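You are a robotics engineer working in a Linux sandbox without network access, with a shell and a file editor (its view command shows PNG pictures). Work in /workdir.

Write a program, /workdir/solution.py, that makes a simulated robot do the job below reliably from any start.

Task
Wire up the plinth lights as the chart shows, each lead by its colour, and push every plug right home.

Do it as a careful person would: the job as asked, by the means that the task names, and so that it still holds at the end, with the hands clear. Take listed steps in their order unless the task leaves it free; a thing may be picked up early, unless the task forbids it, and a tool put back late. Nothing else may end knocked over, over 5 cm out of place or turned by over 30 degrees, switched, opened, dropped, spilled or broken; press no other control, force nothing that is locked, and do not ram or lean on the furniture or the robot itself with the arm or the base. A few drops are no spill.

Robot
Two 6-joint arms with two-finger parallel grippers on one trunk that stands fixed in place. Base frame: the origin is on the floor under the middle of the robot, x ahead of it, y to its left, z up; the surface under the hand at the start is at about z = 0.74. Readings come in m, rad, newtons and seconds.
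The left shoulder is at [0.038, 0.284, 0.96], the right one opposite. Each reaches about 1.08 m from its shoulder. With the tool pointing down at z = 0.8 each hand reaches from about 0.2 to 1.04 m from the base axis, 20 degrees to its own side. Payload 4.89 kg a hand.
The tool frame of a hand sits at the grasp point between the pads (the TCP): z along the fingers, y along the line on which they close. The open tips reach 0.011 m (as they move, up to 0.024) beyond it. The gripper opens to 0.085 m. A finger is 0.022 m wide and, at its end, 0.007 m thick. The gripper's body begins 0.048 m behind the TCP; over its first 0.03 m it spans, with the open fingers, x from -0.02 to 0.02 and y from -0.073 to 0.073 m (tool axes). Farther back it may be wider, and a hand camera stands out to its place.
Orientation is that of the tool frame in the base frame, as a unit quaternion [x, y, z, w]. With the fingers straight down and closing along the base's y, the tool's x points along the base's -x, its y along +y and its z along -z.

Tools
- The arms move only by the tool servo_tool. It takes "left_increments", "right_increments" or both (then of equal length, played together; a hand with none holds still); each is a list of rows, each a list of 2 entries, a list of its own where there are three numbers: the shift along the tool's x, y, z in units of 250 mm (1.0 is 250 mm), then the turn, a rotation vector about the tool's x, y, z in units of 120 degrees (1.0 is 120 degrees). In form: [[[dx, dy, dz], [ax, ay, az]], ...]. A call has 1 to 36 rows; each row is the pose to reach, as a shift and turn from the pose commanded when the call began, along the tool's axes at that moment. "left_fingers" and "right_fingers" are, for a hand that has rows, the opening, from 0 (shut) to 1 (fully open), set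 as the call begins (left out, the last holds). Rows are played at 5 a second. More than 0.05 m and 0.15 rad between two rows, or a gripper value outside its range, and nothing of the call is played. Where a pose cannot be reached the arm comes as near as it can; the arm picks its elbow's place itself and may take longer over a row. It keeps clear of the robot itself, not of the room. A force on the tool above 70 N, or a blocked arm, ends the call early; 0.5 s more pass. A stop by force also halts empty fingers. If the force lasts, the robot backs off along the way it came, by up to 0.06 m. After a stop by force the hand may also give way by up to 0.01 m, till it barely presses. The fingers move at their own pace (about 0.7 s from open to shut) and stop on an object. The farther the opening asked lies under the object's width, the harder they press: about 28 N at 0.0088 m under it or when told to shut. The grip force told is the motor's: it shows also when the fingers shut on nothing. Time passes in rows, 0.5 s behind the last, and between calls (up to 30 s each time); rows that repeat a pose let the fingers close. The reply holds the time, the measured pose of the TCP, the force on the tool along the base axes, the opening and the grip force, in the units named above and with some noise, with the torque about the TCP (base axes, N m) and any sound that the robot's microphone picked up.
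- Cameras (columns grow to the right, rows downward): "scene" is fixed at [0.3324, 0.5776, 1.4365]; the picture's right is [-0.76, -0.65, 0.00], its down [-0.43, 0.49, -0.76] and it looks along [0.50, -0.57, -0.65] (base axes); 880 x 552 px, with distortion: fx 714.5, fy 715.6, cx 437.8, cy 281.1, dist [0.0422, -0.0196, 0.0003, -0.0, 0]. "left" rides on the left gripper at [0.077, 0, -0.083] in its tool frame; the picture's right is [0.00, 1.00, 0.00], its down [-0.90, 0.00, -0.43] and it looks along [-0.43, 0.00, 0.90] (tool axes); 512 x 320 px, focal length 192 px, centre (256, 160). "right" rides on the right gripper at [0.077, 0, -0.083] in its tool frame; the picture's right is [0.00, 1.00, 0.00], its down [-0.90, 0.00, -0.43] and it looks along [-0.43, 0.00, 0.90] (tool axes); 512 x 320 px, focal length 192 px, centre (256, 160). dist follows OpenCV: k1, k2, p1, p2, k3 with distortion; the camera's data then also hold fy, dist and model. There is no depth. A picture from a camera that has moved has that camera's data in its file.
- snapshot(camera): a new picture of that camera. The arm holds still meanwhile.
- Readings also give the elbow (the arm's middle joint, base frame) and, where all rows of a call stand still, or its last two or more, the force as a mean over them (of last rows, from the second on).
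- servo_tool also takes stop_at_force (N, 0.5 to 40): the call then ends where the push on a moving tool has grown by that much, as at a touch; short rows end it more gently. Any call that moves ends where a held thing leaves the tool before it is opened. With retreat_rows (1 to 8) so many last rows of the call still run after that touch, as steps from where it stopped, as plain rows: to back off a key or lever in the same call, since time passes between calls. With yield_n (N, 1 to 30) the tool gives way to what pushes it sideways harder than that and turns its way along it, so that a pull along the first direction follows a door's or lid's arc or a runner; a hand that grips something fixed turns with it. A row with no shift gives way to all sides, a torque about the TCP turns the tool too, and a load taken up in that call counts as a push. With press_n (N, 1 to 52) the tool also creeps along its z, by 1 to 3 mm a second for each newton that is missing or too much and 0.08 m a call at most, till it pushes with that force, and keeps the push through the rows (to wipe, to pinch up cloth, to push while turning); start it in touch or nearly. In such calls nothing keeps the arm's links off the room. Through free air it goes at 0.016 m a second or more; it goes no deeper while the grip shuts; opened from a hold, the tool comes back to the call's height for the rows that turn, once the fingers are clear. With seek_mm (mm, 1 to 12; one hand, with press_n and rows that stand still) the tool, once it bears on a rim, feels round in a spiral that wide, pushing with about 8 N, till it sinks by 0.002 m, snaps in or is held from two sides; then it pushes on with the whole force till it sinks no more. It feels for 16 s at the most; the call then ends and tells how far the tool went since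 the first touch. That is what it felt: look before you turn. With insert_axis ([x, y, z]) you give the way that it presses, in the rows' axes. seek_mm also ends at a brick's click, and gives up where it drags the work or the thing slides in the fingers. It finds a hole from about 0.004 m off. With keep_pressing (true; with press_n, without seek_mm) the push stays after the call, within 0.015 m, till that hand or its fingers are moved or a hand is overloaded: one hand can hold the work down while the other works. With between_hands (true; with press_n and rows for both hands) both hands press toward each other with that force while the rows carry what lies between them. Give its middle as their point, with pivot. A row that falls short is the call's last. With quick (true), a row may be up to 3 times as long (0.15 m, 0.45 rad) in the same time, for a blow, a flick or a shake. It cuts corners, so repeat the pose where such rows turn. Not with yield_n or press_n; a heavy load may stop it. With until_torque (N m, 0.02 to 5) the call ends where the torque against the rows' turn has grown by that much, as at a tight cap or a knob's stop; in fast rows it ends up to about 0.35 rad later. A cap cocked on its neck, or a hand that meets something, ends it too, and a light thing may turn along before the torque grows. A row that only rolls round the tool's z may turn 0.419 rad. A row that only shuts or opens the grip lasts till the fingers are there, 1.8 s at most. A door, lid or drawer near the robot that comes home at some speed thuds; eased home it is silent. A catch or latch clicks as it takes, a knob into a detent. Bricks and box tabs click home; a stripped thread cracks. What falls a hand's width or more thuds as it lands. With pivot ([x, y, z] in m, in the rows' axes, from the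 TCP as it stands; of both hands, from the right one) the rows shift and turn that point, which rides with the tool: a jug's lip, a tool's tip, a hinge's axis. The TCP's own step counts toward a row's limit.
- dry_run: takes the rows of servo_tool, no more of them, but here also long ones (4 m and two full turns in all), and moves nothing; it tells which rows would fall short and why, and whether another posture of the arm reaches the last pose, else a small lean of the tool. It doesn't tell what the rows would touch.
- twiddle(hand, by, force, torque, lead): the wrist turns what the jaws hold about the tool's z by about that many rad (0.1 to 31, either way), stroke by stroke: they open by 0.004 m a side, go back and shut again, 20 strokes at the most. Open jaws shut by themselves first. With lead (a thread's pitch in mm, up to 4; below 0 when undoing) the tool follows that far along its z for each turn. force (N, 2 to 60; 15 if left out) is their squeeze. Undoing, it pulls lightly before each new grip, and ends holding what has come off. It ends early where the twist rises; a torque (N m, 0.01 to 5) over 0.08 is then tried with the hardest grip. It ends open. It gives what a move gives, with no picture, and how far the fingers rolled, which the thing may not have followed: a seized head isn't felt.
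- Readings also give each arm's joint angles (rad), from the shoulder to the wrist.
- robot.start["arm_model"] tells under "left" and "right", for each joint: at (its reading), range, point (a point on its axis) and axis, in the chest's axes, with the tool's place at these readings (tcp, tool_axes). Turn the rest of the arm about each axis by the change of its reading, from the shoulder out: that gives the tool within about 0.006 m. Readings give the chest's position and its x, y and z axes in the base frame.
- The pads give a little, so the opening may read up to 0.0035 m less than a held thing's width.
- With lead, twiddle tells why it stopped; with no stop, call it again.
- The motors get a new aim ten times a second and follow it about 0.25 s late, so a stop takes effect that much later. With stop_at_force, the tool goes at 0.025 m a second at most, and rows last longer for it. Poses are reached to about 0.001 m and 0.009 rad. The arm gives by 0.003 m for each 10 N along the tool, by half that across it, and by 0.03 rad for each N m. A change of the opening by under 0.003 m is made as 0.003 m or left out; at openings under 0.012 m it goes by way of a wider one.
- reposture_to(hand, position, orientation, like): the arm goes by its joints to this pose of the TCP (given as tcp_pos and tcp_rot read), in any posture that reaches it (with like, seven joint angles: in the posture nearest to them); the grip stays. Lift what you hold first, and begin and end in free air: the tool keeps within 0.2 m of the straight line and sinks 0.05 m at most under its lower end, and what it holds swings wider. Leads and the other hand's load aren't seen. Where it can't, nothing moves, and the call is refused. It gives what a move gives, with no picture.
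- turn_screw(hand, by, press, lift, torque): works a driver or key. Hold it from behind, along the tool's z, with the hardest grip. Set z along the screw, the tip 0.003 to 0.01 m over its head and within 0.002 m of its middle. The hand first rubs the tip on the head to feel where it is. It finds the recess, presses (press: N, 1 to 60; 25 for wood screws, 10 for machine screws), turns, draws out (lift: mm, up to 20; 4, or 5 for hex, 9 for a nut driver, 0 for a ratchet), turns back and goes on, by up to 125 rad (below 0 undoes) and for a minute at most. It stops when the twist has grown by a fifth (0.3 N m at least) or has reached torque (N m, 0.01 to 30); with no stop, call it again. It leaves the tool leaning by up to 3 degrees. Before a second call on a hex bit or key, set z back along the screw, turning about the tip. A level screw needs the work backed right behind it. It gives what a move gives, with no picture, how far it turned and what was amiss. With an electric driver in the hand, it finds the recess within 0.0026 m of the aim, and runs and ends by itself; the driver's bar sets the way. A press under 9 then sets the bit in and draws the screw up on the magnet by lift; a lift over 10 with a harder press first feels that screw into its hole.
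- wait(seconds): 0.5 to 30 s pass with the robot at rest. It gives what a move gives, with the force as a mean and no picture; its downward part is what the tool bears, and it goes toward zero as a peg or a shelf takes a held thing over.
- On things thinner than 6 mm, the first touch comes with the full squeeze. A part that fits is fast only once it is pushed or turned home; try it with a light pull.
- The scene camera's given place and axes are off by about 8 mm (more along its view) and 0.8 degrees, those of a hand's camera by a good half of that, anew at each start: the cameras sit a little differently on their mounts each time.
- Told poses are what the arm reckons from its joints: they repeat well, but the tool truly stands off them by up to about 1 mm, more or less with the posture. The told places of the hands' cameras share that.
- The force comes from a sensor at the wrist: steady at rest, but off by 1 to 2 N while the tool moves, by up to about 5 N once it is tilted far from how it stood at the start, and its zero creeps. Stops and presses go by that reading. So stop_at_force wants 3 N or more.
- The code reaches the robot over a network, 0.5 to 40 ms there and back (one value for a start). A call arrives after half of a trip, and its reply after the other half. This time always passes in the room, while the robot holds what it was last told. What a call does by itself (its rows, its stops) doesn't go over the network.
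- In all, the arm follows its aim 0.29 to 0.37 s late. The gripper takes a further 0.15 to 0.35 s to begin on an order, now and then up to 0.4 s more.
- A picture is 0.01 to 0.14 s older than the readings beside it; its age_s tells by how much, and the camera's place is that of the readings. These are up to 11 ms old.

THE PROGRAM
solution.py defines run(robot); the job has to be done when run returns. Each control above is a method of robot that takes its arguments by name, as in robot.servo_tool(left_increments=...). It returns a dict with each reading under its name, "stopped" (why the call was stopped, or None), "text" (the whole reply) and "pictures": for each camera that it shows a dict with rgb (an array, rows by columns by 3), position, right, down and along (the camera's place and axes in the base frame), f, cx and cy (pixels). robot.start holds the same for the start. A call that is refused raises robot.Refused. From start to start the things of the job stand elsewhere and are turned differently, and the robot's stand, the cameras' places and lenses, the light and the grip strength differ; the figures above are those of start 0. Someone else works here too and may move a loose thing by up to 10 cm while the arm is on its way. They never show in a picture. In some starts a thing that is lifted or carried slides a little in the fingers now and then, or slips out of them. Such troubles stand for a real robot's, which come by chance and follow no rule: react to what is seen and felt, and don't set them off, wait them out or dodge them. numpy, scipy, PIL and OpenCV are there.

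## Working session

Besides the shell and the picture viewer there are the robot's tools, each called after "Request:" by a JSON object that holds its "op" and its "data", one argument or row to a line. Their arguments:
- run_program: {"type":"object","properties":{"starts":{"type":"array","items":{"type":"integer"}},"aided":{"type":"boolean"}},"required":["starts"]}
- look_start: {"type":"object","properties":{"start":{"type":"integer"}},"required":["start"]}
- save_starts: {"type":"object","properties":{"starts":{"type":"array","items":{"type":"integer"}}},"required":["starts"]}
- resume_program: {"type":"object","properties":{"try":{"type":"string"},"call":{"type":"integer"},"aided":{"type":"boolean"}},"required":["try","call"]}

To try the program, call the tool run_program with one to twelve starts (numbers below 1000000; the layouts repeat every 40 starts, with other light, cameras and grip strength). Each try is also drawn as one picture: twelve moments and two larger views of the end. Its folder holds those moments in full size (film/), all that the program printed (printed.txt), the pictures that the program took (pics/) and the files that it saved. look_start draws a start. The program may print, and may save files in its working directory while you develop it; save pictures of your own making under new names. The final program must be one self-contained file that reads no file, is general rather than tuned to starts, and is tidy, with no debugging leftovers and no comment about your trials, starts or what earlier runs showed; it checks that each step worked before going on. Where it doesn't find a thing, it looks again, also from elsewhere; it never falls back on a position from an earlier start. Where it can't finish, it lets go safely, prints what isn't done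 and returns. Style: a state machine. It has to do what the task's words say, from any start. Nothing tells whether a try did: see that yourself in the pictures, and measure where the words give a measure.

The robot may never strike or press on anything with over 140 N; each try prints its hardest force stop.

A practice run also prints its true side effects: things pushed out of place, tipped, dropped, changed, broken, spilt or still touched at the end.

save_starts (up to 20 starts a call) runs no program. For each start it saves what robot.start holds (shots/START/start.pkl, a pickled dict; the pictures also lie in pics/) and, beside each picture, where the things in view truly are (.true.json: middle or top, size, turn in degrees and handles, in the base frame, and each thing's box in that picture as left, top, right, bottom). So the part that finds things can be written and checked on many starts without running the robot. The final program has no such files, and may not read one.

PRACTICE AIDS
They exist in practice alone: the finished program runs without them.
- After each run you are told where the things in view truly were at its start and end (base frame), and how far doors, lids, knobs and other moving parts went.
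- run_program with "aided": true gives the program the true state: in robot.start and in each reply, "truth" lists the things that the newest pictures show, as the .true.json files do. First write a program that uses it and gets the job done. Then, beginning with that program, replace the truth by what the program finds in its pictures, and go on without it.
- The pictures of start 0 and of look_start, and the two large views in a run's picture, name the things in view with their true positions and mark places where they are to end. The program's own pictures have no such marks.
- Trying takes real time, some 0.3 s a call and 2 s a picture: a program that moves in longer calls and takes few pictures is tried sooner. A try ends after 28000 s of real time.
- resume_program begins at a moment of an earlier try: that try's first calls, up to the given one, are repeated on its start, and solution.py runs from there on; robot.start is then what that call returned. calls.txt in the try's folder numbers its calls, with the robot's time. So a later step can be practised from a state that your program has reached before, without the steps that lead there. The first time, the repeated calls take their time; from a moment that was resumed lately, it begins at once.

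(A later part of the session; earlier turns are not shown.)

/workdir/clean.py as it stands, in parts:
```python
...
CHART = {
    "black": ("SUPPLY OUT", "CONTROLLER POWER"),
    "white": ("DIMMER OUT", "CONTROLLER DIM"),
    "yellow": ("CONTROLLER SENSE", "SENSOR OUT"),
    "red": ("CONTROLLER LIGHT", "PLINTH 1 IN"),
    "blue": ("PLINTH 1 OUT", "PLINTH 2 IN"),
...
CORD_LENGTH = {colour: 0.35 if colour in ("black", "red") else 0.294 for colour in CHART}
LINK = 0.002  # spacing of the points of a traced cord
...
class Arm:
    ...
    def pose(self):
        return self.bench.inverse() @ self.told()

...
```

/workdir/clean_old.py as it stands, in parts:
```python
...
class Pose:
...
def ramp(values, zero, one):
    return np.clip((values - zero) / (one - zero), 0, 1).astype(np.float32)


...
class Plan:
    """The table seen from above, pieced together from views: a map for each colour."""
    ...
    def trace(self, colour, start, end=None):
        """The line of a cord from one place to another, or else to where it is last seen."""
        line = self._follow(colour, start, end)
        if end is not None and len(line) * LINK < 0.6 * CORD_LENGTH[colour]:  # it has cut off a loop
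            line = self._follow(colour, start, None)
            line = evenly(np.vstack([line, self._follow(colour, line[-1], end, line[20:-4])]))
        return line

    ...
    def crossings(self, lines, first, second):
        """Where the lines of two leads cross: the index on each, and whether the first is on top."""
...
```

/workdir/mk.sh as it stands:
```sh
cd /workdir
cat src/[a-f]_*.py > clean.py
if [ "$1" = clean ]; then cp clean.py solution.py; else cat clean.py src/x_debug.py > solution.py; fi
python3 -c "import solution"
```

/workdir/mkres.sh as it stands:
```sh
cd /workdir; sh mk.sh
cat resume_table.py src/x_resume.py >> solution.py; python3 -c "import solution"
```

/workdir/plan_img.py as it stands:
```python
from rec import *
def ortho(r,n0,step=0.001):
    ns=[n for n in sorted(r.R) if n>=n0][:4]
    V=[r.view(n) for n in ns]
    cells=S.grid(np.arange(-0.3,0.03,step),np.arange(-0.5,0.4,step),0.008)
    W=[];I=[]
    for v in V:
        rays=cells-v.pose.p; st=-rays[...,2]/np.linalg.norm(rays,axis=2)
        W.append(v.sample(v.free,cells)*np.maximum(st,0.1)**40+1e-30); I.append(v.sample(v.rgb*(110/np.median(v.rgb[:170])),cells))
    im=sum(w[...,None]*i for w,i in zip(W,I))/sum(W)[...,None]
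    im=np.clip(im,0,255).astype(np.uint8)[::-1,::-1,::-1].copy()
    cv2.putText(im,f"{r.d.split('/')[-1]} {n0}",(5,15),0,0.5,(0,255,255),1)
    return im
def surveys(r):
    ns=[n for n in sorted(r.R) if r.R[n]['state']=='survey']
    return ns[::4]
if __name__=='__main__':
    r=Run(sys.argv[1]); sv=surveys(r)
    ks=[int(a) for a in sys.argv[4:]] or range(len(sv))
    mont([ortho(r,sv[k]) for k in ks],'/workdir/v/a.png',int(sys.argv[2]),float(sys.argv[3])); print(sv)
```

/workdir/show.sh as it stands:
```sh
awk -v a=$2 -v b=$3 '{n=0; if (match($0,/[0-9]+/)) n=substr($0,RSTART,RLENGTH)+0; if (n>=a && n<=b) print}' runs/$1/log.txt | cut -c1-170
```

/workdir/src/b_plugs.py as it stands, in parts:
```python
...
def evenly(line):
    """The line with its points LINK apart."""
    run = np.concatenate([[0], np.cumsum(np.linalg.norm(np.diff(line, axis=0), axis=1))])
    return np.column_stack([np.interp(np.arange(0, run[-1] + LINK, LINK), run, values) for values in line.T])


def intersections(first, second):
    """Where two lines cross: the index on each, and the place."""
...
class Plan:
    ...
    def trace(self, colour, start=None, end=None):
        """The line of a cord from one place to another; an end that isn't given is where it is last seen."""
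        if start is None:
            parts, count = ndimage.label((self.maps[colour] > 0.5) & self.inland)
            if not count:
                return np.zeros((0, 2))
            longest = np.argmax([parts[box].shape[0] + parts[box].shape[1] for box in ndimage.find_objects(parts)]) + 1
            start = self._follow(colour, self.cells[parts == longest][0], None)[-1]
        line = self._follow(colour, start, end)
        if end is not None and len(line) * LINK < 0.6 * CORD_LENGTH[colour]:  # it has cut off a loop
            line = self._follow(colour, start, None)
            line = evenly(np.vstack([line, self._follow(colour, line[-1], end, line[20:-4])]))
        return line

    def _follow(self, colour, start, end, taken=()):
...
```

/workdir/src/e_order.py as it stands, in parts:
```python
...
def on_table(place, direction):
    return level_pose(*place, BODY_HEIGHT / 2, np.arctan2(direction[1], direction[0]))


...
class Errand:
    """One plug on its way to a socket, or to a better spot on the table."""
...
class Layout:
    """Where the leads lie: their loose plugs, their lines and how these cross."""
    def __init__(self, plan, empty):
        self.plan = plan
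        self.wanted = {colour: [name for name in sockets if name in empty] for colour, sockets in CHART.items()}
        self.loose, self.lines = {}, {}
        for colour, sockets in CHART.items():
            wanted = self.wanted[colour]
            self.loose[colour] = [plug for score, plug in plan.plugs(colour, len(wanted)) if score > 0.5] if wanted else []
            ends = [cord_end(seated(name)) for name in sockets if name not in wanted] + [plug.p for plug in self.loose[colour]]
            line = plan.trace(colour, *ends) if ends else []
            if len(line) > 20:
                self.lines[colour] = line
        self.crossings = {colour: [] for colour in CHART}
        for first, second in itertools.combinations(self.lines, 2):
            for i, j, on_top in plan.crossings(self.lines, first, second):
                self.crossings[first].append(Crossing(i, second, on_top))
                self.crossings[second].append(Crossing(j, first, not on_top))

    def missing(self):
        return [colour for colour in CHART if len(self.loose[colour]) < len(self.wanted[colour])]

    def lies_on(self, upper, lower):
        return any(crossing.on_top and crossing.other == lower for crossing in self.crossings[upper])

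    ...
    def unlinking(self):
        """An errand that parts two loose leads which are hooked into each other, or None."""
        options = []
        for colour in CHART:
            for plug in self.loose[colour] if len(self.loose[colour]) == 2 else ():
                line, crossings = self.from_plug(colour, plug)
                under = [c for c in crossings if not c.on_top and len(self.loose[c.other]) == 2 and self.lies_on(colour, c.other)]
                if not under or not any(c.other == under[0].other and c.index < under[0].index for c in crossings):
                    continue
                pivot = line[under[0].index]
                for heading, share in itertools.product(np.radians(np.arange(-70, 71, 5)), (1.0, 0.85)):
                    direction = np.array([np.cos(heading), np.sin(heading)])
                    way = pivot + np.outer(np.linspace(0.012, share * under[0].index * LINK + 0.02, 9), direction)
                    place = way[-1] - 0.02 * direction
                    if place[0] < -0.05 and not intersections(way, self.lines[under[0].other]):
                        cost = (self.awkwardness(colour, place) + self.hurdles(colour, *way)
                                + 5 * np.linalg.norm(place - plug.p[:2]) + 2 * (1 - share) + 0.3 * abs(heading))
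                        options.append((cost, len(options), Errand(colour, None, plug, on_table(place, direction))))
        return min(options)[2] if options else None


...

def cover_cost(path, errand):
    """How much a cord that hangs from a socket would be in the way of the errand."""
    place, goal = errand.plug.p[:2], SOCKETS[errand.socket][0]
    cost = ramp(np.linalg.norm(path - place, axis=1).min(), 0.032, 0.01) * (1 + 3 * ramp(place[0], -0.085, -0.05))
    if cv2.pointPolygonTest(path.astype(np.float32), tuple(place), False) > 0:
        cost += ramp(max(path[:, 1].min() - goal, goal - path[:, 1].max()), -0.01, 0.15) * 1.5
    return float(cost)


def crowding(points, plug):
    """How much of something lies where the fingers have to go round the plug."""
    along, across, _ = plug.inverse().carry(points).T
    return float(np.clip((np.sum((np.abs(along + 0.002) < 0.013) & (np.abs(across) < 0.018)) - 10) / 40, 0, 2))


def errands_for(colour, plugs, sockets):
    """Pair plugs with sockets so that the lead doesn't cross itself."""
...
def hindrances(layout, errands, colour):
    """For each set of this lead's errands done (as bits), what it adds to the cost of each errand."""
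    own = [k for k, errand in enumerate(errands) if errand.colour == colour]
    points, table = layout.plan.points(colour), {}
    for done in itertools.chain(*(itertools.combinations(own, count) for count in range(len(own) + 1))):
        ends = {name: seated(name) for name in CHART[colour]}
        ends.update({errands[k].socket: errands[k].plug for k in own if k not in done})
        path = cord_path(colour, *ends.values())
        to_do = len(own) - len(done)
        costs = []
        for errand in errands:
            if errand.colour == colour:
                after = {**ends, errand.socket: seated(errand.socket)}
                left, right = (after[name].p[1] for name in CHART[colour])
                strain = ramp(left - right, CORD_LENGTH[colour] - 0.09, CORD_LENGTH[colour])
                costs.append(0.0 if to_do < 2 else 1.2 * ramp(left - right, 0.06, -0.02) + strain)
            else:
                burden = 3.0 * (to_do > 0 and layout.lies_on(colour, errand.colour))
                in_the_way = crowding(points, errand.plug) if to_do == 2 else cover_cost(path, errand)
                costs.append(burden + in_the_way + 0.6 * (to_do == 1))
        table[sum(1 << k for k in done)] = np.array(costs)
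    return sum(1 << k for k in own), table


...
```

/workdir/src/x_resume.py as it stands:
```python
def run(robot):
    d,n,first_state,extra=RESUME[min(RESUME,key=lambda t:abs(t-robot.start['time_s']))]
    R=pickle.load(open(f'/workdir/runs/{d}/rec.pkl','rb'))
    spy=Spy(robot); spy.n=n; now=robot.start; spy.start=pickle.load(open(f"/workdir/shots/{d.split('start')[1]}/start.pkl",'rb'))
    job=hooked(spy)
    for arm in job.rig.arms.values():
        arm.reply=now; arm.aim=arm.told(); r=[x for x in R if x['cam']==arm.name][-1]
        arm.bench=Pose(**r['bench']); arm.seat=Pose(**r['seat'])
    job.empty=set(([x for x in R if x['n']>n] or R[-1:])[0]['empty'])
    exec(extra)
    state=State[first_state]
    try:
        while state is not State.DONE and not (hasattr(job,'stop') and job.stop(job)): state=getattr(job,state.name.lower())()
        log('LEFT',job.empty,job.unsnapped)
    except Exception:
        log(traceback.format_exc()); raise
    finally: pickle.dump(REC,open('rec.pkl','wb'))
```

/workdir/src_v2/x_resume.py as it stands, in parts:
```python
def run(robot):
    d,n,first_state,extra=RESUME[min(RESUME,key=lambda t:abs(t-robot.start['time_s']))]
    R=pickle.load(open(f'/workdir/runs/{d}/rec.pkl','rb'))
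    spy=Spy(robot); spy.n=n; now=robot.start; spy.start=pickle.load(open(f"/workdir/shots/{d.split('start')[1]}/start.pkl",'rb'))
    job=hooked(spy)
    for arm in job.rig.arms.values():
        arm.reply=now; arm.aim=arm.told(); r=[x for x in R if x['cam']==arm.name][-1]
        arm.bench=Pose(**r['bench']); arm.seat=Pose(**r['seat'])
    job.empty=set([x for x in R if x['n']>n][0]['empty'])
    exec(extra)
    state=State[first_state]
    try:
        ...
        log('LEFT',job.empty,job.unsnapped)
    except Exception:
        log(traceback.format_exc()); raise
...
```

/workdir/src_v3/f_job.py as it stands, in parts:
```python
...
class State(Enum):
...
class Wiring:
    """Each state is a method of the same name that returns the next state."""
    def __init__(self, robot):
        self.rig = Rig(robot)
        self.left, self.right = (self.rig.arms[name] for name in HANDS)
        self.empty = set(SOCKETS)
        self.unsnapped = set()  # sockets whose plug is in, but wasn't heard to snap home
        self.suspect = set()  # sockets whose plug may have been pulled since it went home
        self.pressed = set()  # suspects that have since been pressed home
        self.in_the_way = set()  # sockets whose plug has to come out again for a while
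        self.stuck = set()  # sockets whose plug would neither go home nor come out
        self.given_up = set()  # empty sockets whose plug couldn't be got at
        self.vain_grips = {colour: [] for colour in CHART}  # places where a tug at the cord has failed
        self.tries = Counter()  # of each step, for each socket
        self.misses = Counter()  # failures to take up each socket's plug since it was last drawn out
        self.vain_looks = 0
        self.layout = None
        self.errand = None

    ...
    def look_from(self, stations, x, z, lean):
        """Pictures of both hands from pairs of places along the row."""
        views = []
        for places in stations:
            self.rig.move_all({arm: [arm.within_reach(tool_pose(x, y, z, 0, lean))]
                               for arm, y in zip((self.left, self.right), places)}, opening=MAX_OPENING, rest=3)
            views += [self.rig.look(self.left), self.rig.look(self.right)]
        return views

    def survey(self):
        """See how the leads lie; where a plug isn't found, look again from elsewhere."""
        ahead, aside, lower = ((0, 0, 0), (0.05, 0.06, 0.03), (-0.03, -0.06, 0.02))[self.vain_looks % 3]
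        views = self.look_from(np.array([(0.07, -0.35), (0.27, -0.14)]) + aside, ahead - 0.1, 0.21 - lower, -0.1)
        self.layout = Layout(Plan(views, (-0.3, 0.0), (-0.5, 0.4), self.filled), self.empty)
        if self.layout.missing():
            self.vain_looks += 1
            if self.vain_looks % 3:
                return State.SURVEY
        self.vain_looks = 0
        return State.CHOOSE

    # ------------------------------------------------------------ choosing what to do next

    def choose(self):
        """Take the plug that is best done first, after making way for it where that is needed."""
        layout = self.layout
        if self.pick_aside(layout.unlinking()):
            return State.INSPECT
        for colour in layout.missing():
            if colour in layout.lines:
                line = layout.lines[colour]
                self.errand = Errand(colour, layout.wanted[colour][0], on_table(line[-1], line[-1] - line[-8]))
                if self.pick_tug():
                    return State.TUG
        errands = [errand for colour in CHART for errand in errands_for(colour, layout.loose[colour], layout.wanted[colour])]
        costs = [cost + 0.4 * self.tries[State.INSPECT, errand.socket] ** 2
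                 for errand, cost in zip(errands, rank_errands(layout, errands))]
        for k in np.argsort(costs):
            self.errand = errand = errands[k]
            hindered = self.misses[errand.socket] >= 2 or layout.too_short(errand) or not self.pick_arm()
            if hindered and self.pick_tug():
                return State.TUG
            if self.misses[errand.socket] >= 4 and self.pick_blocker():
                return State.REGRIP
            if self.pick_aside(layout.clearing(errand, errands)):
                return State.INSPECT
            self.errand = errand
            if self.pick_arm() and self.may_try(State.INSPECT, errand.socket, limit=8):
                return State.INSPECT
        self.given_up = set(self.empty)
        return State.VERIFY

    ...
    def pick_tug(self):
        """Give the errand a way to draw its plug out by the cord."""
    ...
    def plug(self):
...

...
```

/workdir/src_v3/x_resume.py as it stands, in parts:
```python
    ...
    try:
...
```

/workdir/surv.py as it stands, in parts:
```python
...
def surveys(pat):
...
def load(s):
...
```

```bash
cd /workdir && python3 - <<'E'
p='src/e_order.py'; s=open(p).read()
s=s.replace('''            line = plan.trace(colour, *ends) if ends else []
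''','''            line = plan.trace(colour, *ends)
''')
s=s.replace('''    def lies_on(self''','''    def lost_plugs(self, colour):
        """Where the plugs that aren't seen should be: at the open ends of the lead's line."""
        lines = [self.lines[colour], self.lines[colour][::-1]] if colour in self.lines else []
        return [on_table(line[-1], line[-1] - line[-8]) for line in lines[:len(self.wanted[colour]) - len(self.loose[colour])]]

    def lies_on(self''')
s=s.replace('''def crowding(points''','''def shove_cost(layout, colour, path, errand):
    """How badly a cord, drawn in to this path, would sweep the errand's lead up against the boxes."""
    line = layout.lines.get(errand.colour)
    if line is None or any(crossing.other == errand.colour for crossing in layout.crossings[colour]):
        return 0.0
    bend, place = line[line[:, 0].argmin()], errand.plug.p[:2]
    if not (encloses(path, place) and path[:, 1].min() < bend[1] < path[:, 1].max()):
        return 0.0
    shove = path[:, 0].min() - bend[0]
    return float(3 * ramp(shove, 0, 0.02) * ramp(place[0] + shove, -0.08, -0.04))


def crowding(points''')
s=s.replace('''def cover_cost(path''','''def encloses(path, place):
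    return cv2.pointPolygonTest(path.astype(np.float32), tuple(place), False) > 0


def cover_cost(path''')
s=s.replace('''    if cv2.pointPolygonTest(path.astype(np.float32), tuple(place), False) > 0:
        cost +=''','''    if encloses(path, place):
        cost +=''')
s=s.replace('''                in_the_way = crowding(points, errand.plug) if to_do == 2 else cover_cost(path, errand)
''','''                in_the_way = (crowding(points, errand.plug) if to_do == 2
                              else cover_cost(path, errand) + shove_cost(layout, colour, path, errand))
''')
open(p,'w').write(s)
p='src/f_job.py'; s=open(p).read()
old=s[s.index("        ahead, aside, lower = ((0, 0, 0)"):s.index("    # ------------------------------------------------------------ choosing what")]
s=s.replace(old,'''        views = []
        for ahead, aside, lower in ((0, 0, 0), (0.05, 0.06, 0.03), (-0.03, -0.06, 0.02)):
            views += self.look_from(np.array([(0.07, -0.35), (0.27, -0.14)]) + aside, ahead - 0.1, 0.21 - lower, -0.1)
            self.layout = Layout(Plan(views, (-0.3, 0.0), (-0.5, 0.4), self.filled), self.empty)
            if not self.layout.missing():
                break
        return State.CHOOSE

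''')
s=s.replace("        self.vain_looks = 0\n","")
s=s.replace('''            if colour in layout.lines:
                line = layout.lines[colour]
                self.errand = Errand(colour, layout.wanted[colour][0], on_table(line[-1], line[-1] - line[-8]))
                if self.pick_tug():
                    return State.TUG
''','''            for plug in layout.lost_plugs(colour):
                self.errand, = errands_for(colour, [plug], layout.wanted[colour])
                if self.pick_tug():
                    return State.TUG
''')
open(p,'w').write(s)
E
sh mk.sh
cat > cmp.py <<'E'
from surv import *
import clean_old as O
class Fake:
    Refused=ValueError
    def __init__(s): s.start=pickle.load(open('shots/4/start.pkl','rb'))
def one(s):
    r,views,empty,T=load(s); ns=[k for k in sorted(r.R) if s[1]<=k<=s[2]]; res=[]
    P=S.Plan(views,(-0.3,0.0),(-0.5,0.4),[k for k in S.SOCKETS if k not in empty]); L=S.Layout(P,empty)
    for M in (O,S):
        job=M.Wiring(Fake()); job.empty=set(empty); job.layout=L
        for k in ns: job.rig.arms[r.R[k]['cam']].bench=S.Pose(**r.R[k]['bench'])
        st=job.choose(); e=job.errand; res.append((st.name,e and e.colour,e and e.socket))
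    return s,res
if __name__=='__main__':
    Q=[s for s in surveys(sys.argv[1]) if s[1]<int(sys.argv[2])]
    with mp.Pool() as pool: R=pool.map(one,Q)
    print(len(R))
    for s,(a,b) in R:
        if a!=b: print(s[:2],a,b)
E
time python3 cmp.py '01[568]*' 200 | cut -c1-200 | head -30
```

```text
230
('015_start10', 48) ('INSPECT', 'black', 'CONTROLLER POWER') ('INSPECT', 'white', 'CONTROLLER DIM')
('015_start10', 79) ('TUG', 'white', 'DIMMER OUT') ('TUG', 'white', 'CONTROLLER DIM')
('015_start11', 16) ('INSPECT', 'black', 'SUPPLY OUT') ('INSPECT', 'white', None)
('015_start12', 16) ('INSPECT', 'black', 'SUPPLY OUT') ('INSPECT', 'white', 'CONTROLLER DIM')
('015_start12', 144) ('INSPECT', 'green', 'PLINTH 3 IN') ('INSPECT', 'yellow', None)
('015_start6', 16) ('INSPECT', 'black', 'SUPPLY OUT') ('INSPECT', 'white', 'CONTROLLER DIM')
('015_start7', 16) ('INSPECT', 'black', 'SUPPLY OUT') ('INSPECT', 'white', 'CONTROLLER DIM')
('015_start8', 16) ('INSPECT', 'white', 'CONTROLLER DIM') ('INSPECT', 'white', None)
('016_start16', 16) ('INSPECT', 'black', 'SUPPLY OUT') ('INSPECT', 'black', 'CONTROLLER POWER')
('016_start17', 16) ('INSPECT', 'black', 'SUPPLY OUT') ('INSPECT', 'white', 'CONTROLLER DIM')
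('016_start18', 104) ('INSPECT', 'black', 'SUPPLY OUT') ('INSPECT', 'white', 'CONTROLLER DIM')
('016_start19', 16) ('INSPECT', 'white', 'CONTROLLER DIM') ('INSPECT', 'white', None)
('016_start19', 146) ('INSPECT', 'green', 'PLINTH 3 IN') ('INSPECT', 'red', 'PLINTH 1 IN')
('016_start21', 16) ('INSPECT', 'black', 'SUPPLY OUT') ('INSPECT', 'white', 'CONTROLLER DIM')
('016_start21', 143) ('INSPECT', 'red', 'PLINTH 1 IN') ('INSPECT', 'red', 'CONTROLLER LIGHT')
('016_start22', 16) ('INSPECT', 'black', None) ('INSPECT', 'black', 'SUPPLY OUT')
('016_start23', 16) ('INSPECT', 'black', 'SUPPLY OUT') ('INSPECT', 'white', 'DIMMER OUT')
('016_start24', 16) ('INSPECT', 'black', 'SUPPLY OUT') ('INSPECT', 'white', 'CONTROLLER DIM')
('016_start24', 141) ('INSPECT', 'green', 'PLINTH 3 IN') ('INSPECT', 'red', 'PLINTH 1 IN')
('016_start25', 16) ('INSPECT', 'white', None) ('INSPECT', 'black', 'CONTROLLER POWER')
('016_start25', 40) ('INSPECT', 'black', 'SUPPLY OUT') ('INSPECT', 'black', 'CONTROLLER POWER')
('016_start26', 16) ('INSPECT', 'black', 'SUPPLY OUT') ('INSPECT', 'white', 'CONTROLLER DIM')
('018_start0', 175) ('INSPECT', 'red', 'CONTROLLER LIGHT') ('INSPECT', 'yellow', None)
('018_start27', 172) ('INSPECT', 'red', 'CONTROLLER LIGHT') ('INSPECT', 'yellow', None)
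('018_start28', 64) ('TUG', 'yellow', 'CONTROLLER SENSE') ('TUG', 'yellow', 'SENSOR OUT')
('018_start28', 70) ('TUG', 'yellow', 'CONTROLLER SENSE') ('TUG', 'yellow', 'SENSOR OUT')
('018_start28', 76) ('TUG', 'yellow', 'CONTROLLER SENSE') ('TUG', 'yellow', 'SENSOR OUT')
('018_start28', 107) ('INSPECT', 'black', 'SUPPLY OUT') ('INSPECT', 'white', 'CONTROLLER DIM')
('018_start3', 16) ('INSPECT', 'black', 'SUPPLY OUT') ('INSPECT', 'black', None)
real	9m1.081s
user	16m49.244s
sys	0m3.160s
```

```bash
cd /workdir && python3 - <<'E'
p='src/e_order.py'; s=open(p).read()
old=s[s.index("def shove_cost"):s.index("def crowding")]
s=s.replace(old,'''def shove_cost(layout, colour, path, errand):
    """How badly a cord that lies round the errand's lead would sweep it against the boxes, when drawn in to this path."""
    own, other = layout.lines.get(errand.colour), layout.lines.get(colour)
    if own is None or other is None:
        return 0.0
    bend, place = own[own[:, 0].argmin()], errand.plug.p[:2]
    shove = path[:, 0].min() - bend[0]
    caught = encloses(other, bend) and encloses(path, place)
    return float(3 * caught * ramp(shove, 0, 0.02) * ramp(place[0] + shove, -0.08, -0.04))


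''')
open(p,'w').write(s)
E
sh mk.sh; sed -i 's/if s\[1\]<int(sys.argv\[2\])\]/if s[1]<int(sys.argv[2])]/' cmp.py
time python3 cmp.py '01[568]*' 180 | cut -c1-200 | head -30
```

```text
215
('015_start10', 48) ('INSPECT', 'black', 'CONTROLLER POWER') ('INSPECT', 'white', 'CONTROLLER DIM')
('015_start10', 79) ('TUG', 'white', 'DIMMER OUT') ('TUG', 'white', 'CONTROLLER DIM')
('016_start18', 153) ('INSPECT', 'black', 'SUPPLY OUT') ('INSPECT', 'white', 'CONTROLLER DIM')
('018_start28', 64) ('TUG', 'yellow', 'CONTROLLER SENSE') ('TUG', 'yellow', 'SENSOR OUT')
('018_start28', 70) ('TUG', 'yellow', 'CONTROLLER SENSE') ('TUG', 'yellow', 'SENSOR OUT')
('018_start28', 76) ('TUG', 'yellow', 'CONTROLLER SENSE') ('TUG', 'yellow', 'SENSOR OUT')
('018_start50', 55) ('INSPECT', 'black', 'CONTROLLER POWER') ('INSPECT', 'white', 'CONTROLLER DIM')
('018_start50', 93) ('TUG', 'white', 'DIMMER OUT') ('TUG', 'white', 'CONTROLLER DIM')
('018_start50', 99) ('TUG', 'white', 'DIMMER OUT') ('TUG', 'white', 'CONTROLLER DIM')
('018_start50', 105) ('TUG', 'white', 'DIMMER OUT') ('TUG', 'white', 'CONTROLLER DIM')
('018_start50', 120) ('TUG', 'white', 'DIMMER OUT') ('TUG', 'white', 'CONTROLLER DIM')
('018_start50', 126) ('TUG', 'white', 'DIMMER OUT') ('TUG', 'white', 'CONTROLLER DIM')
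('018_start50', 171) ('TUG', 'white', 'DIMMER OUT') ('TUG', 'white', 'CONTROLLER DIM')
('018_start50', 177) ('TUG', 'white', 'DIMMER OUT') ('TUG', 'white', 'CONTROLLER DIM')
real	8m28.209s
user	15m53.018s
sys	0m2.984s
```

Request:
{"op": "save_starts", "data": {
  "starts": [50]
}}

```text
shots/50: start.pkl, pics/000_scene.true.json, pics/000_right.true.json, pics/000_left.true.json
```

```bash
cd /workdir && grep -E "^(92|119) " runs/018_start50/calls.txt | cut -c1-200; sed -n '1,3p;92,94p;119,121p' runs/018_start50/calls.txt | cut -c1-160; python3 t9.py 018_start28:18 018_start28:42 018_start28:66 018_start28:93 018_start58:57 018_start58:154 018_start29:370 018_start1:249 | cut -c1-200
```

```text
92 151.2 s servo_tool
119 200.5 s servo_tool
1 3.3 s servo_tool
2 3.4 s snapshot
3 3.4 s snapshot
92 151.2 s servo_tool
93 153.0 s servo_tool
94 153.0 s snapshot
119 200.5 s servo_tool
120 203.1 s servo_tool
121 203.1 s snapshot
018_start28:18 INSPECT ('yellow', None, 'right') [] 5.2
018_start28:42 INSPECT ('yellow', None, 'right') [] 5.3
018_start28:66 TUG ('yellow', 'SENSOR OUT', 'right') ['yellow'] 5.5
018_start28:93 TUG ('yellow', 'SENSOR OUT', 'right') ['yellow'] 5.3
018_start58:57 INSPECT ('black', None, 'left') [] 5.3
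018_start58:154 TUG ('white', 'DIMMER OUT', 'left') ['white'] 4.8
018_start29:370 INSPECT ('white', 'CONTROLLER DIM', 'left') [] 2.2
018_start1:249 INSPECT ('yellow', 'CONTROLLER SENSE', 'left') [] 3.0
```

View /workdir/v/a.png

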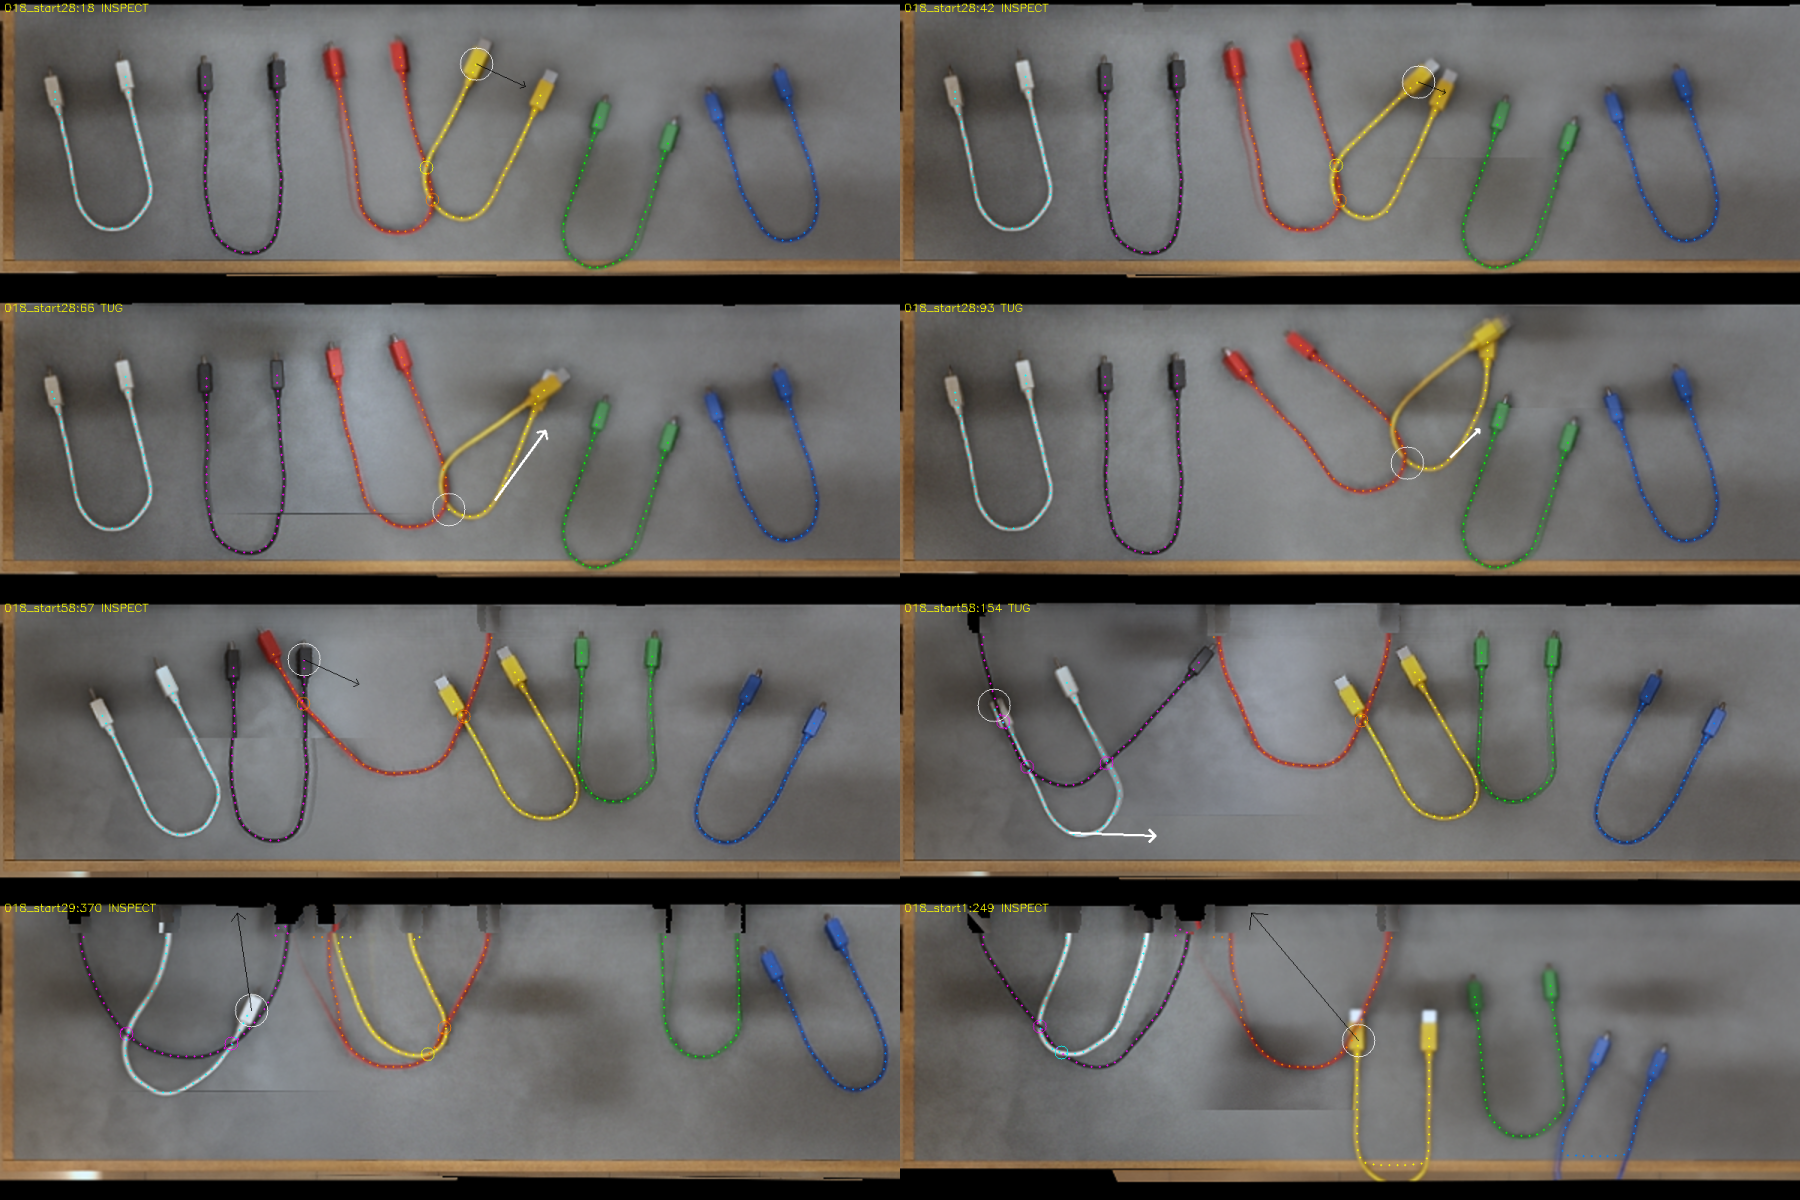

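```bash
cd /workdir && sh show.sh 018_start29 374 405 | cut -c1-170 | head -32; sh show.sh 018_start1 255 275 | cut -c1-170 | head -20; sh show.sh 018_start58 68 76 | cut -c1-170 | head
```

```text
choose[374-373] -> INSPECT (0.0s) white -> CONTROLLER DIM left lean 0.15 plug [-111.0, 149.5] -30deg
    381 look true [-111.6, 149.4, 6.3] yaw -25 tilt 90 true-est [-0.2, -0.1, -0.2]
inspect[374-381] -> GRASP (1.2s) plug [-111.3, 149.5] -26deg misfit 0.15 open 0.022 route [[44, 23, 2], [44, 0, 2], [0, 0, 2]] back 0.000 cost 3.4
    382 t=637 tcp [-66.9, 152.9, 77.0] F [0.4, -0.6, 0.4] w 22.1 g 0.0   
    383 t=644 tcp [-115.6, 152.1, 26.9] F [0.7, -1.0, 0.7] w 22.1 g 0.1   
    384 t=646 tcp [-115.6, 152.1, 26.9] F [0.6, -0.8, 0.7] w 15.3 g 0.7   
    385 t=648 tcp [-115.7, 152.1, 26.9] F [0.5, -1.1, 0.8] w 13.3 g 32.9   
    386 look true [-119.6, 153.5, 7.3] yaw -26 tilt 90 true-est [-8.4, 3.7, 0.8]
grasp[382-386] -> CARRY (0.0s) 
    387 t=653 tcp [-65.3, 161.7, 80.4] F [-0.2, -0.3, 0.1] w 12.9 g 32.6   
    388 look true [-68.8, 162.2, 60.3] yaw 0 tilt 90 true-est [-8.6, 0.5, 0.3]
carry[387-388] -> ENTER (0.0s) 
    389 t=656 tcp [-43.0, 161.6, 68.4] F [-0.2, -0.9, 0.1] w 12.9 g 33.2   
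    390 t=661 tcp [-23.7, 162.2, 68.2] F [0.4, 0.1, 0.0] w 12.9 g 33.2   
    391 look true [-27.8, 162.1, 48.3] yaw 1 tilt 90 true-est [-9.2, -0.1, 0.5]
    392 t=662 tcp [-28.4, 162.4, 67.8] F [1.0, -0.5, -0.6] w 12.9 g 32.3   
enter[389-392] -> PUT_DOWN (0.0s) 
    393 t=668 tcp [-90.3, 171.6, 27.4] F [0.4, -0.7, -0.3] w 12.9 g 33.0   
put_down[393-393] -> RELEASE (0.0s) 
    394 t=670 tcp [-90.3, 171.6, 27.5] F [0.4, -0.8, -0.2] w 24.1 g 0.0   
    395 t=675 tcp [-100.2, 171.3, 109.6] F [0.3, -0.9, -0.5] w 24.1 g 0.0   
release[394-395] -> SURVEY (0.0s) 
survey[396-401] -> CHOOSE (1.9s) bla>whi
choose[402-401] -> INSPECT (0.0s) white -> CONTROLLER DIM left lean 0.15 plug [-90.0, 169.0] -10deg
inspect[402-409] -> GRASP (1.4s) plug [-89.4, 168.1] -10deg misfit 0.13 open 0.022 route [[0, 0, 2]] back 0.000 cost 0.0
    260 look true [-136.5, -57.8, 6.3] yaw -1 tilt 90 true-est [1.4, 0.3, -0.2]
    261 t=437 tcp [-99.7, -43.1, 77.1] F [0.8, 1.3, 0.7] w 24.4 g 0.0   
    262 t=444 tcp [-143.1, -58.8, 26.9] F [1.5, 1.7, -0.1] w 24.4 g 0.1   
    263 t=446 tcp [-143.0, -58.8, 26.9] F [1.4, 1.6, -0.2] w 17.2 g 0.2   
    264 t=448 tcp [-143.0, -58.7, 26.9] F [1.2, 1.5, -0.2] w 15.1 g 36.1   
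    265 look true [-136.5, -58.8, 7.3] yaw -1 tilt 90 true-est [1.5, -0.1, 0.8]
grasp[261-265] -> CARRY (0.0s) 
    266 t=450 tcp [-156.9, -57.7, 28.6] F [3.8, 1.6, 0.7] w 14.7 g 37.1  TOUCH  
    267 look true [-151.5, -57.9, 8.3] yaw -1 tilt 90 true-est [0.3, -0.1, 0.1]
    268 t=451 tcp [-158.0, -58.1, 30.3] F [4.6, 1.6, 0.1] w 14.7 g 36.3  TOUCH  
carry[266-268] -> RELEASE (0.0s) 
    269 t=454 tcp [-157.0, -58.1, 31.0] F [2.6, 2.1, -0.2] w 23.5 g 0.0   
    270 t=456 tcp [-159.2, -58.1, 49.6] F [6.4, 2.2, 0.0] w 23.5 g 0.0  TOUCH  
    271 t=458 tcp [-138.2, -50.4, 43.6] F [0.5, 0.7, 0.3] w 23.9 g 0.0   
    272 t=462 tcp [-149.0, -50.4, 109.9] F [0.5, 1.0, -0.7] w 23.9 g 0.1   
release[269-272] -> SURVEY (0.0s) 
survey[273-278] -> CHOOSE (2.6s) yel>red
    68 look true [-63.9, 94.0, 6.4] yaw 2 tilt 90 true-est [0.6, -1.5, -0.1]
    69 t=102 tcp [-61.3, 95.3, 77.2] F [-0.2, 0.8, -0.3] w 22.4 g 0.0   
    70 t=105 tcp [-61.6, 95.5, 29.8] F [-1.8, -0.4, 1.9] w 22.4 g 0.0  TOUCH  
grasp[69-70] -> RELEASE (0.0s) 
    71 t=107 tcp [-61.5, 95.6, 29.9] F [-1.4, 0.2, 0.4] w 22.4 g 0.2   
    72 t=111 tcp [-71.3, 95.5, 109.8] F [0.2, 0.8, -0.8] w 22.4 g 0.0   
release[71-72] -> SURVEY (0.0s) 
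survey[73-78] -> CHOOSE (4.6s) red>bla red>yel
```

```bash
cd /workdir && python3 - <<'E'
p='src/b_plugs.py'; s=open(p).read()
s=s.replace('''        if end is not None and len(line) * LINK < 0.6 * CORD_LENGTH[colour]:  # it has cut off a loop
            line = self._follow(colour, start, None)
            line = evenly(np.vstack([line, self._follow(colour, line[-1], end, line[20:-4])]))
''','''        if len(line) * LINK < 0.6 * CORD_LENGTH[colour]:  # it has cut off a loop
            line = self._follow(colour, start, None)
            line = evenly(np.vstack([line, self._follow(colour, line[-1], start if end is None else end, line[20:-4])]))
''')
open(p,'w').write(s)
p='src/e_order.py'; s=open(p).read()
s=s.replace('''                    if place[0] < -0.05 and not intersections(way, self.lines[under[0].other]):
''','''                    apart = np.linalg.norm(np.vstack([line[-30:], plug.p[:2]]) - place, axis=1).min()
                    if place[0] < -0.05 and apart > 0.028 and not intersections(way, self.lines[under[0].other]):
''')
open(p,'w').write(s)
E
sh mk.sh;  python3 t9.py 018_start28:18 018_start28:42 018_start28:66 018_start28:93 018_start42:18 018_start50:132 | cut -c1-200
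```

```text
018_start28:18 INSPECT ('yellow', None, 'right') [] 5.4
018_start28:42 INSPECT ('yellow', None, 'right') [] 5.4
018_start28:66 TUG ('yellow', 'SENSOR OUT', 'right') ['yellow'] 5.7
018_start28:93 TUG ('yellow', 'SENSOR OUT', 'right') ['yellow'] 5.9
018_start42:18 INSPECT ('yellow', None, 'right') [] 5.1
018_start50:132 TUG ('white', 'DIMMER OUT', 'left') ['white'] 4.8
```

View /workdir/v/a.png

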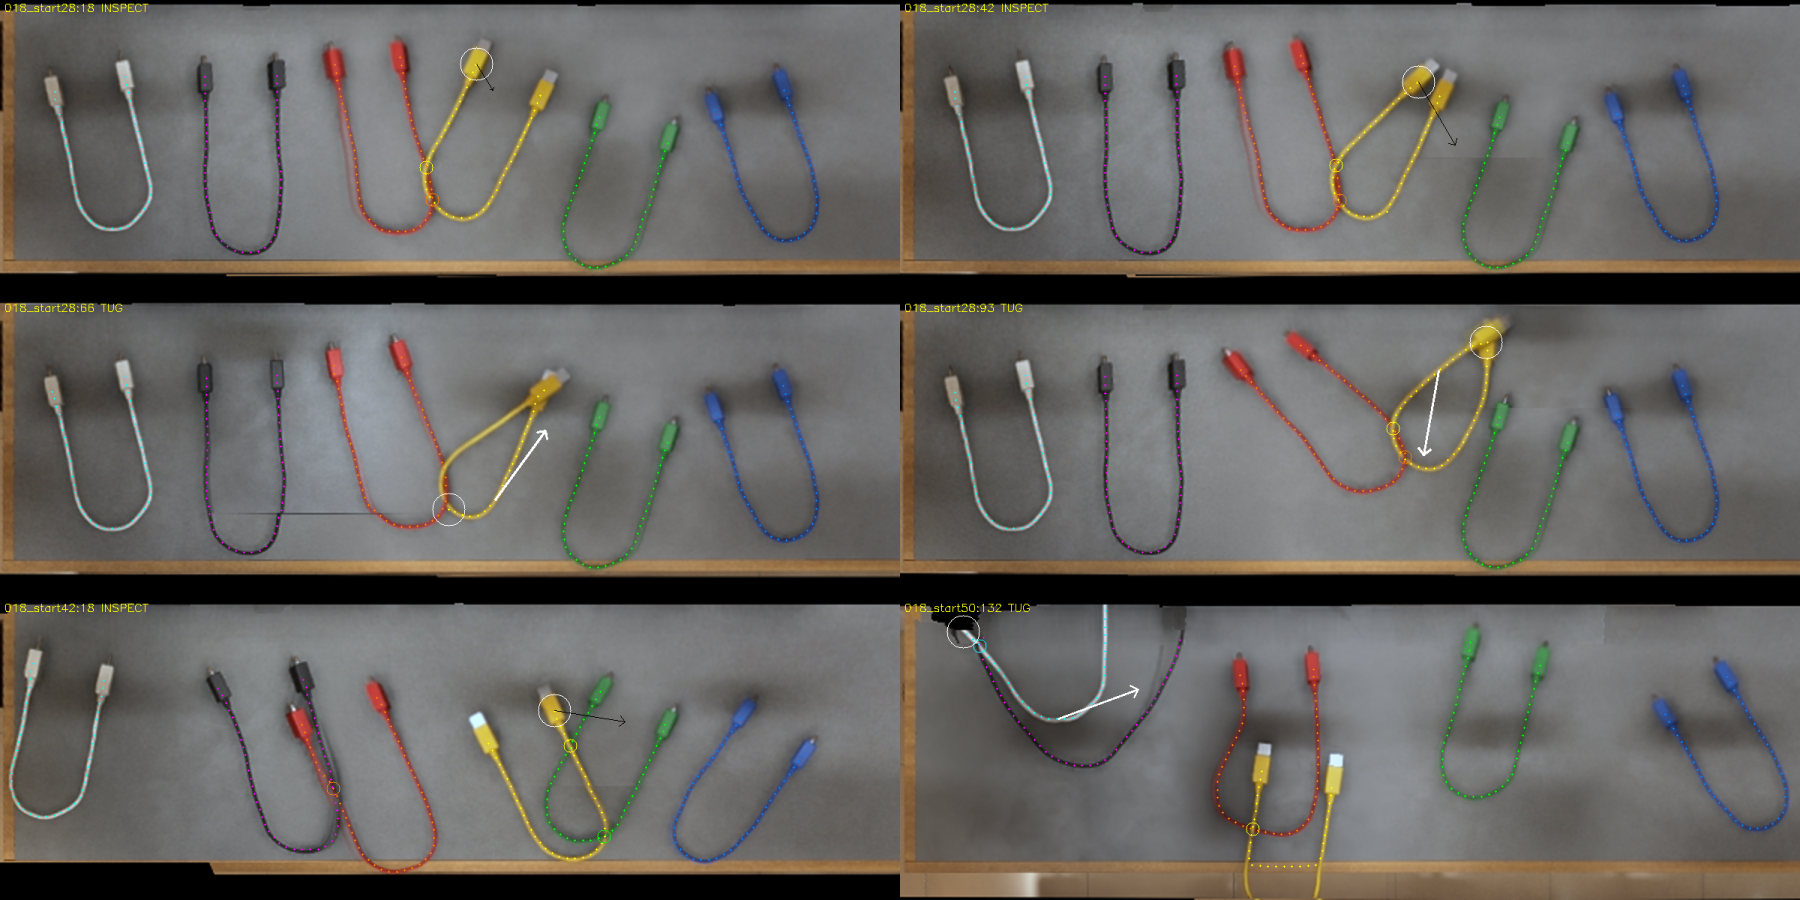

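```bash
cd /workdir && python3 - <<'E'
p='src/b_plugs.py'; s=open(p).read()
s=s.replace("if len(line) * LINK < 0.6 * CORD_LENGTH[colour]:","if len(line) * LINK < 0.68 * CORD_LENGTH[colour]:")
open(p,'w').write(s)
p='src/e_order.py'; s=open(p).read()
s=s.replace('''                pivot = line[under[0].index]
''','''                pivot, leaving = line[under[0].index], line[max(under[0].index - 3, 0)]
''')
s=s.replace('''                    way = pivot + np.outer(np.linspace(0.012, share * under[0].index * LINK + 0.02, 9), direction)
''','''                    reach = np.linspace(0.012, share * under[0].index * LINK + 0.02, 9)
                    way = np.vstack([leaving, pivot + np.outer(reach, direction)])
''')
open(p,'w').write(s)
E
sh mk.sh; grep -l "put_down" runs/01[568]*/log.txt | while read f; do grep -H -B1 -E "choose.* -> \[" $f | grep -v "^--" | cut -c1-150; done | grep -v choose | head -20; python3 t9.py 018_start28:18 018_start28:42 018_start28:66 018_start42:18 | cut -c1-200
```

```text
runs/015_start2/log.txt-survey[16-21] -> CHOOSE (3.9s) bla>red gre>yel yel>gre
runs/016_start16/log.txt-survey[148-153] -> CHOOSE (3.2s) yel>red
runs/016_start16/log.txt-survey[368-373] -> CHOOSE (2.1s) yel>red
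runs/016_start18/log.txt-survey[48-53] -> CHOOSE (5.0s) red>bla red>yel
runs/016_start18/log.txt-survey[268-273] -> CHOOSE (3.4s) bla>whi
runs/016_start18/log.txt-survey[438-443] -> CHOOSE (2.1s) bla>whi
runs/016_start20/log.txt-survey[142-147] -> CHOOSE (3.3s) 
runs/016_start20/log.txt-survey[384-389] -> CHOOSE (1.5s) gre>blu
runs/016_start22/log.txt-survey[16-21] -> CHOOSE (4.8s) gre>yel
runs/016_start22/log.txt-survey[40-45] -> CHOOSE (5.1s) gre>yel
runs/016_start22/log.txt-survey[189-194] -> CHOOSE (3.5s) gre>yel
runs/016_start24/log.txt-survey[271-276] -> CHOOSE (2.7s) yel>red
runs/016_start25/log.txt-survey[16-21] -> CHOOSE (4.9s) yel>red
runs/016_start5/log.txt-survey[16-21] -> CHOOSE (5.1s) blu>gre
runs/016_start5/log.txt-survey[330-335] -> CHOOSE (2.1s) 
runs/018_start28/log.txt-survey[16-21] -> CHOOSE (5.0s) red>yel yel>red
runs/018_start28/log.txt-survey[40-45] -> CHOOSE (4.7s) red>yel yel>red
runs/018_start28/log.txt-survey[76-81] -> CHOOSE (4.6s)  MISSING ['yellow']
runs/018_start28/log.txt-survey[91-96] -> CHOOSE (5.0s) red>yel yel>red
runs/018_start28/log.txt-survey[432-437] -> CHOOSE (2.3s) gre>blu red>yel yel>red
018_start28:18 INSPECT ('yellow', None, 'right') [] 5.3
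018_start28:42 INSPECT ('yellow', None, 'right') [] 5.4
018_start28:66 TUG ('yellow', 'SENSOR OUT', 'right') ['yellow'] 6.2
018_start42:18 INSPECT ('yellow', None, 'right') [] 5.3
```

View /workdir/v/a.png

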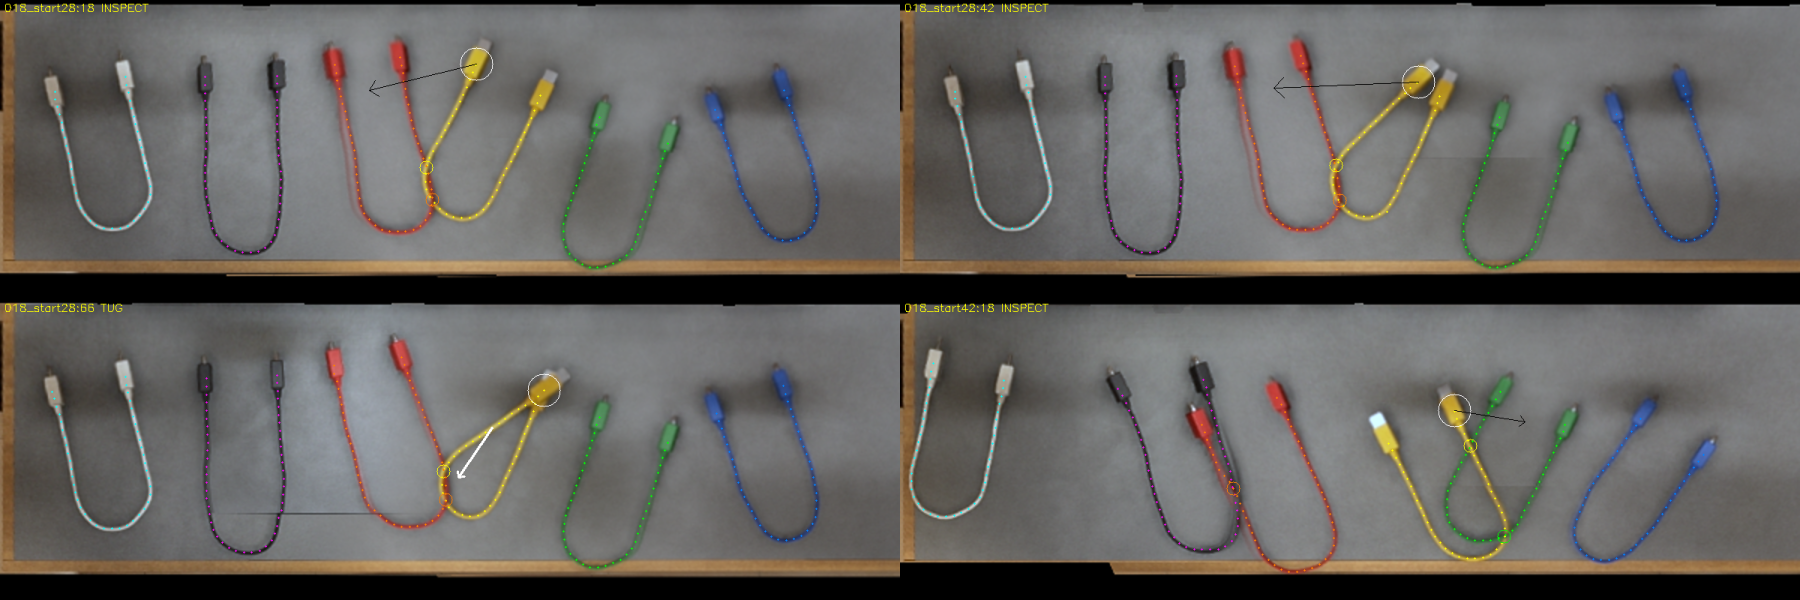

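```bash
cd /workdir && cat > resume_table.py <<'E'
_stop='job.stop=lambda j: not (set(CHART["white"])&j.empty) and j.errand.arm.pose.p[2]>0.1'
RESUME={151.2:('018_start50',92,'SURVEY',_stop),200.5:('018_start50',119,'SURVEY',_stop)}
E
sh mkres.sh
```

```text
(no output)
```

Request:
{"op": "resume_program", "data": {
  "try": "018_start50",
  "call": 92,
  "aided": true
}}

```text
start 50: the program ran to its end; ended at 501 s after 187 calls; force stops 0; side effects: none; picture: runs/020_start50/film.png
truly, at the start (base frame, m): black lead middle [0.632, 0.145, 0.743]; black plug middle [0.74, 0.179, 0.747], turned -92.0 degrees; black plug middle [0.738, 0.107, 0.746], turned -91.0 degrees; white lead middle [0.708, 0.192, 0.743]; white plug middle [0.795, 0.245, 0.746], turned -79.0 degrees; white plug middle [0.808, 0.174, 0.746], turned -79.0 degrees; yellow lead middle [0.589, 0.015, 0.742]; yellow plug middle [0.688, 0.037, 0.747], turned -98.0 degrees; yellow plug middle [0.677, -0.034, 0.746], turned -98.0 degrees; red lead middle [0.681, 0.027, 0.743]; red plug middle [0.78, 0.058, 0.746], turned -84.0 degrees; red plug middle [0.787, -0.014, 0.746], turned -84.0 degrees; blue lead middle [0.68, -0.445, 0.743]; blue plug middle [0.741, -0.365, 0.746], turned -59.0 degrees; blue plug middle [0.779, -0.427, 0.746], turned -59.0 degrees; green lead middle [0.712, -0.183, 0.743]
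truly, at the end (base frame, m): black lead middle [0.745, 0.22, 0.757]; black plug middle [0.842, 0.315, 0.774], turned -90.0 degrees; black plug middle [0.842, 0.124, 0.774], turned -90.0 degrees; white lead middle [0.766, 0.177, 0.757]; white plug middle [0.844, 0.233, 0.774], turned -90.0 degrees; white plug middle [0.844, 0.162, 0.774], turned -90.0 degrees; yellow lead middle [0.589, 0.015, 0.742]; yellow plug middle [0.688, 0.037, 0.747], turned -98.0 degrees; yellow plug middle [0.677, -0.034, 0.746], turned -98.0 degrees; red lead middle [0.681, 0.027, 0.743]; red plug middle [0.78, 0.058, 0.746], turned -84.0 degrees; red plug middle [0.787, -0.014, 0.746], turned -84.0 degrees; blue lead middle [0.68, -0.445, 0.743]; blue plug middle [0.741, -0.365, 0.746], turned -59.0 degrees; blue plug middle [0.779, -0.427, 0.746], turned -59.0 degrees; green lead middle [0.712, -0.183, 0.743]
```

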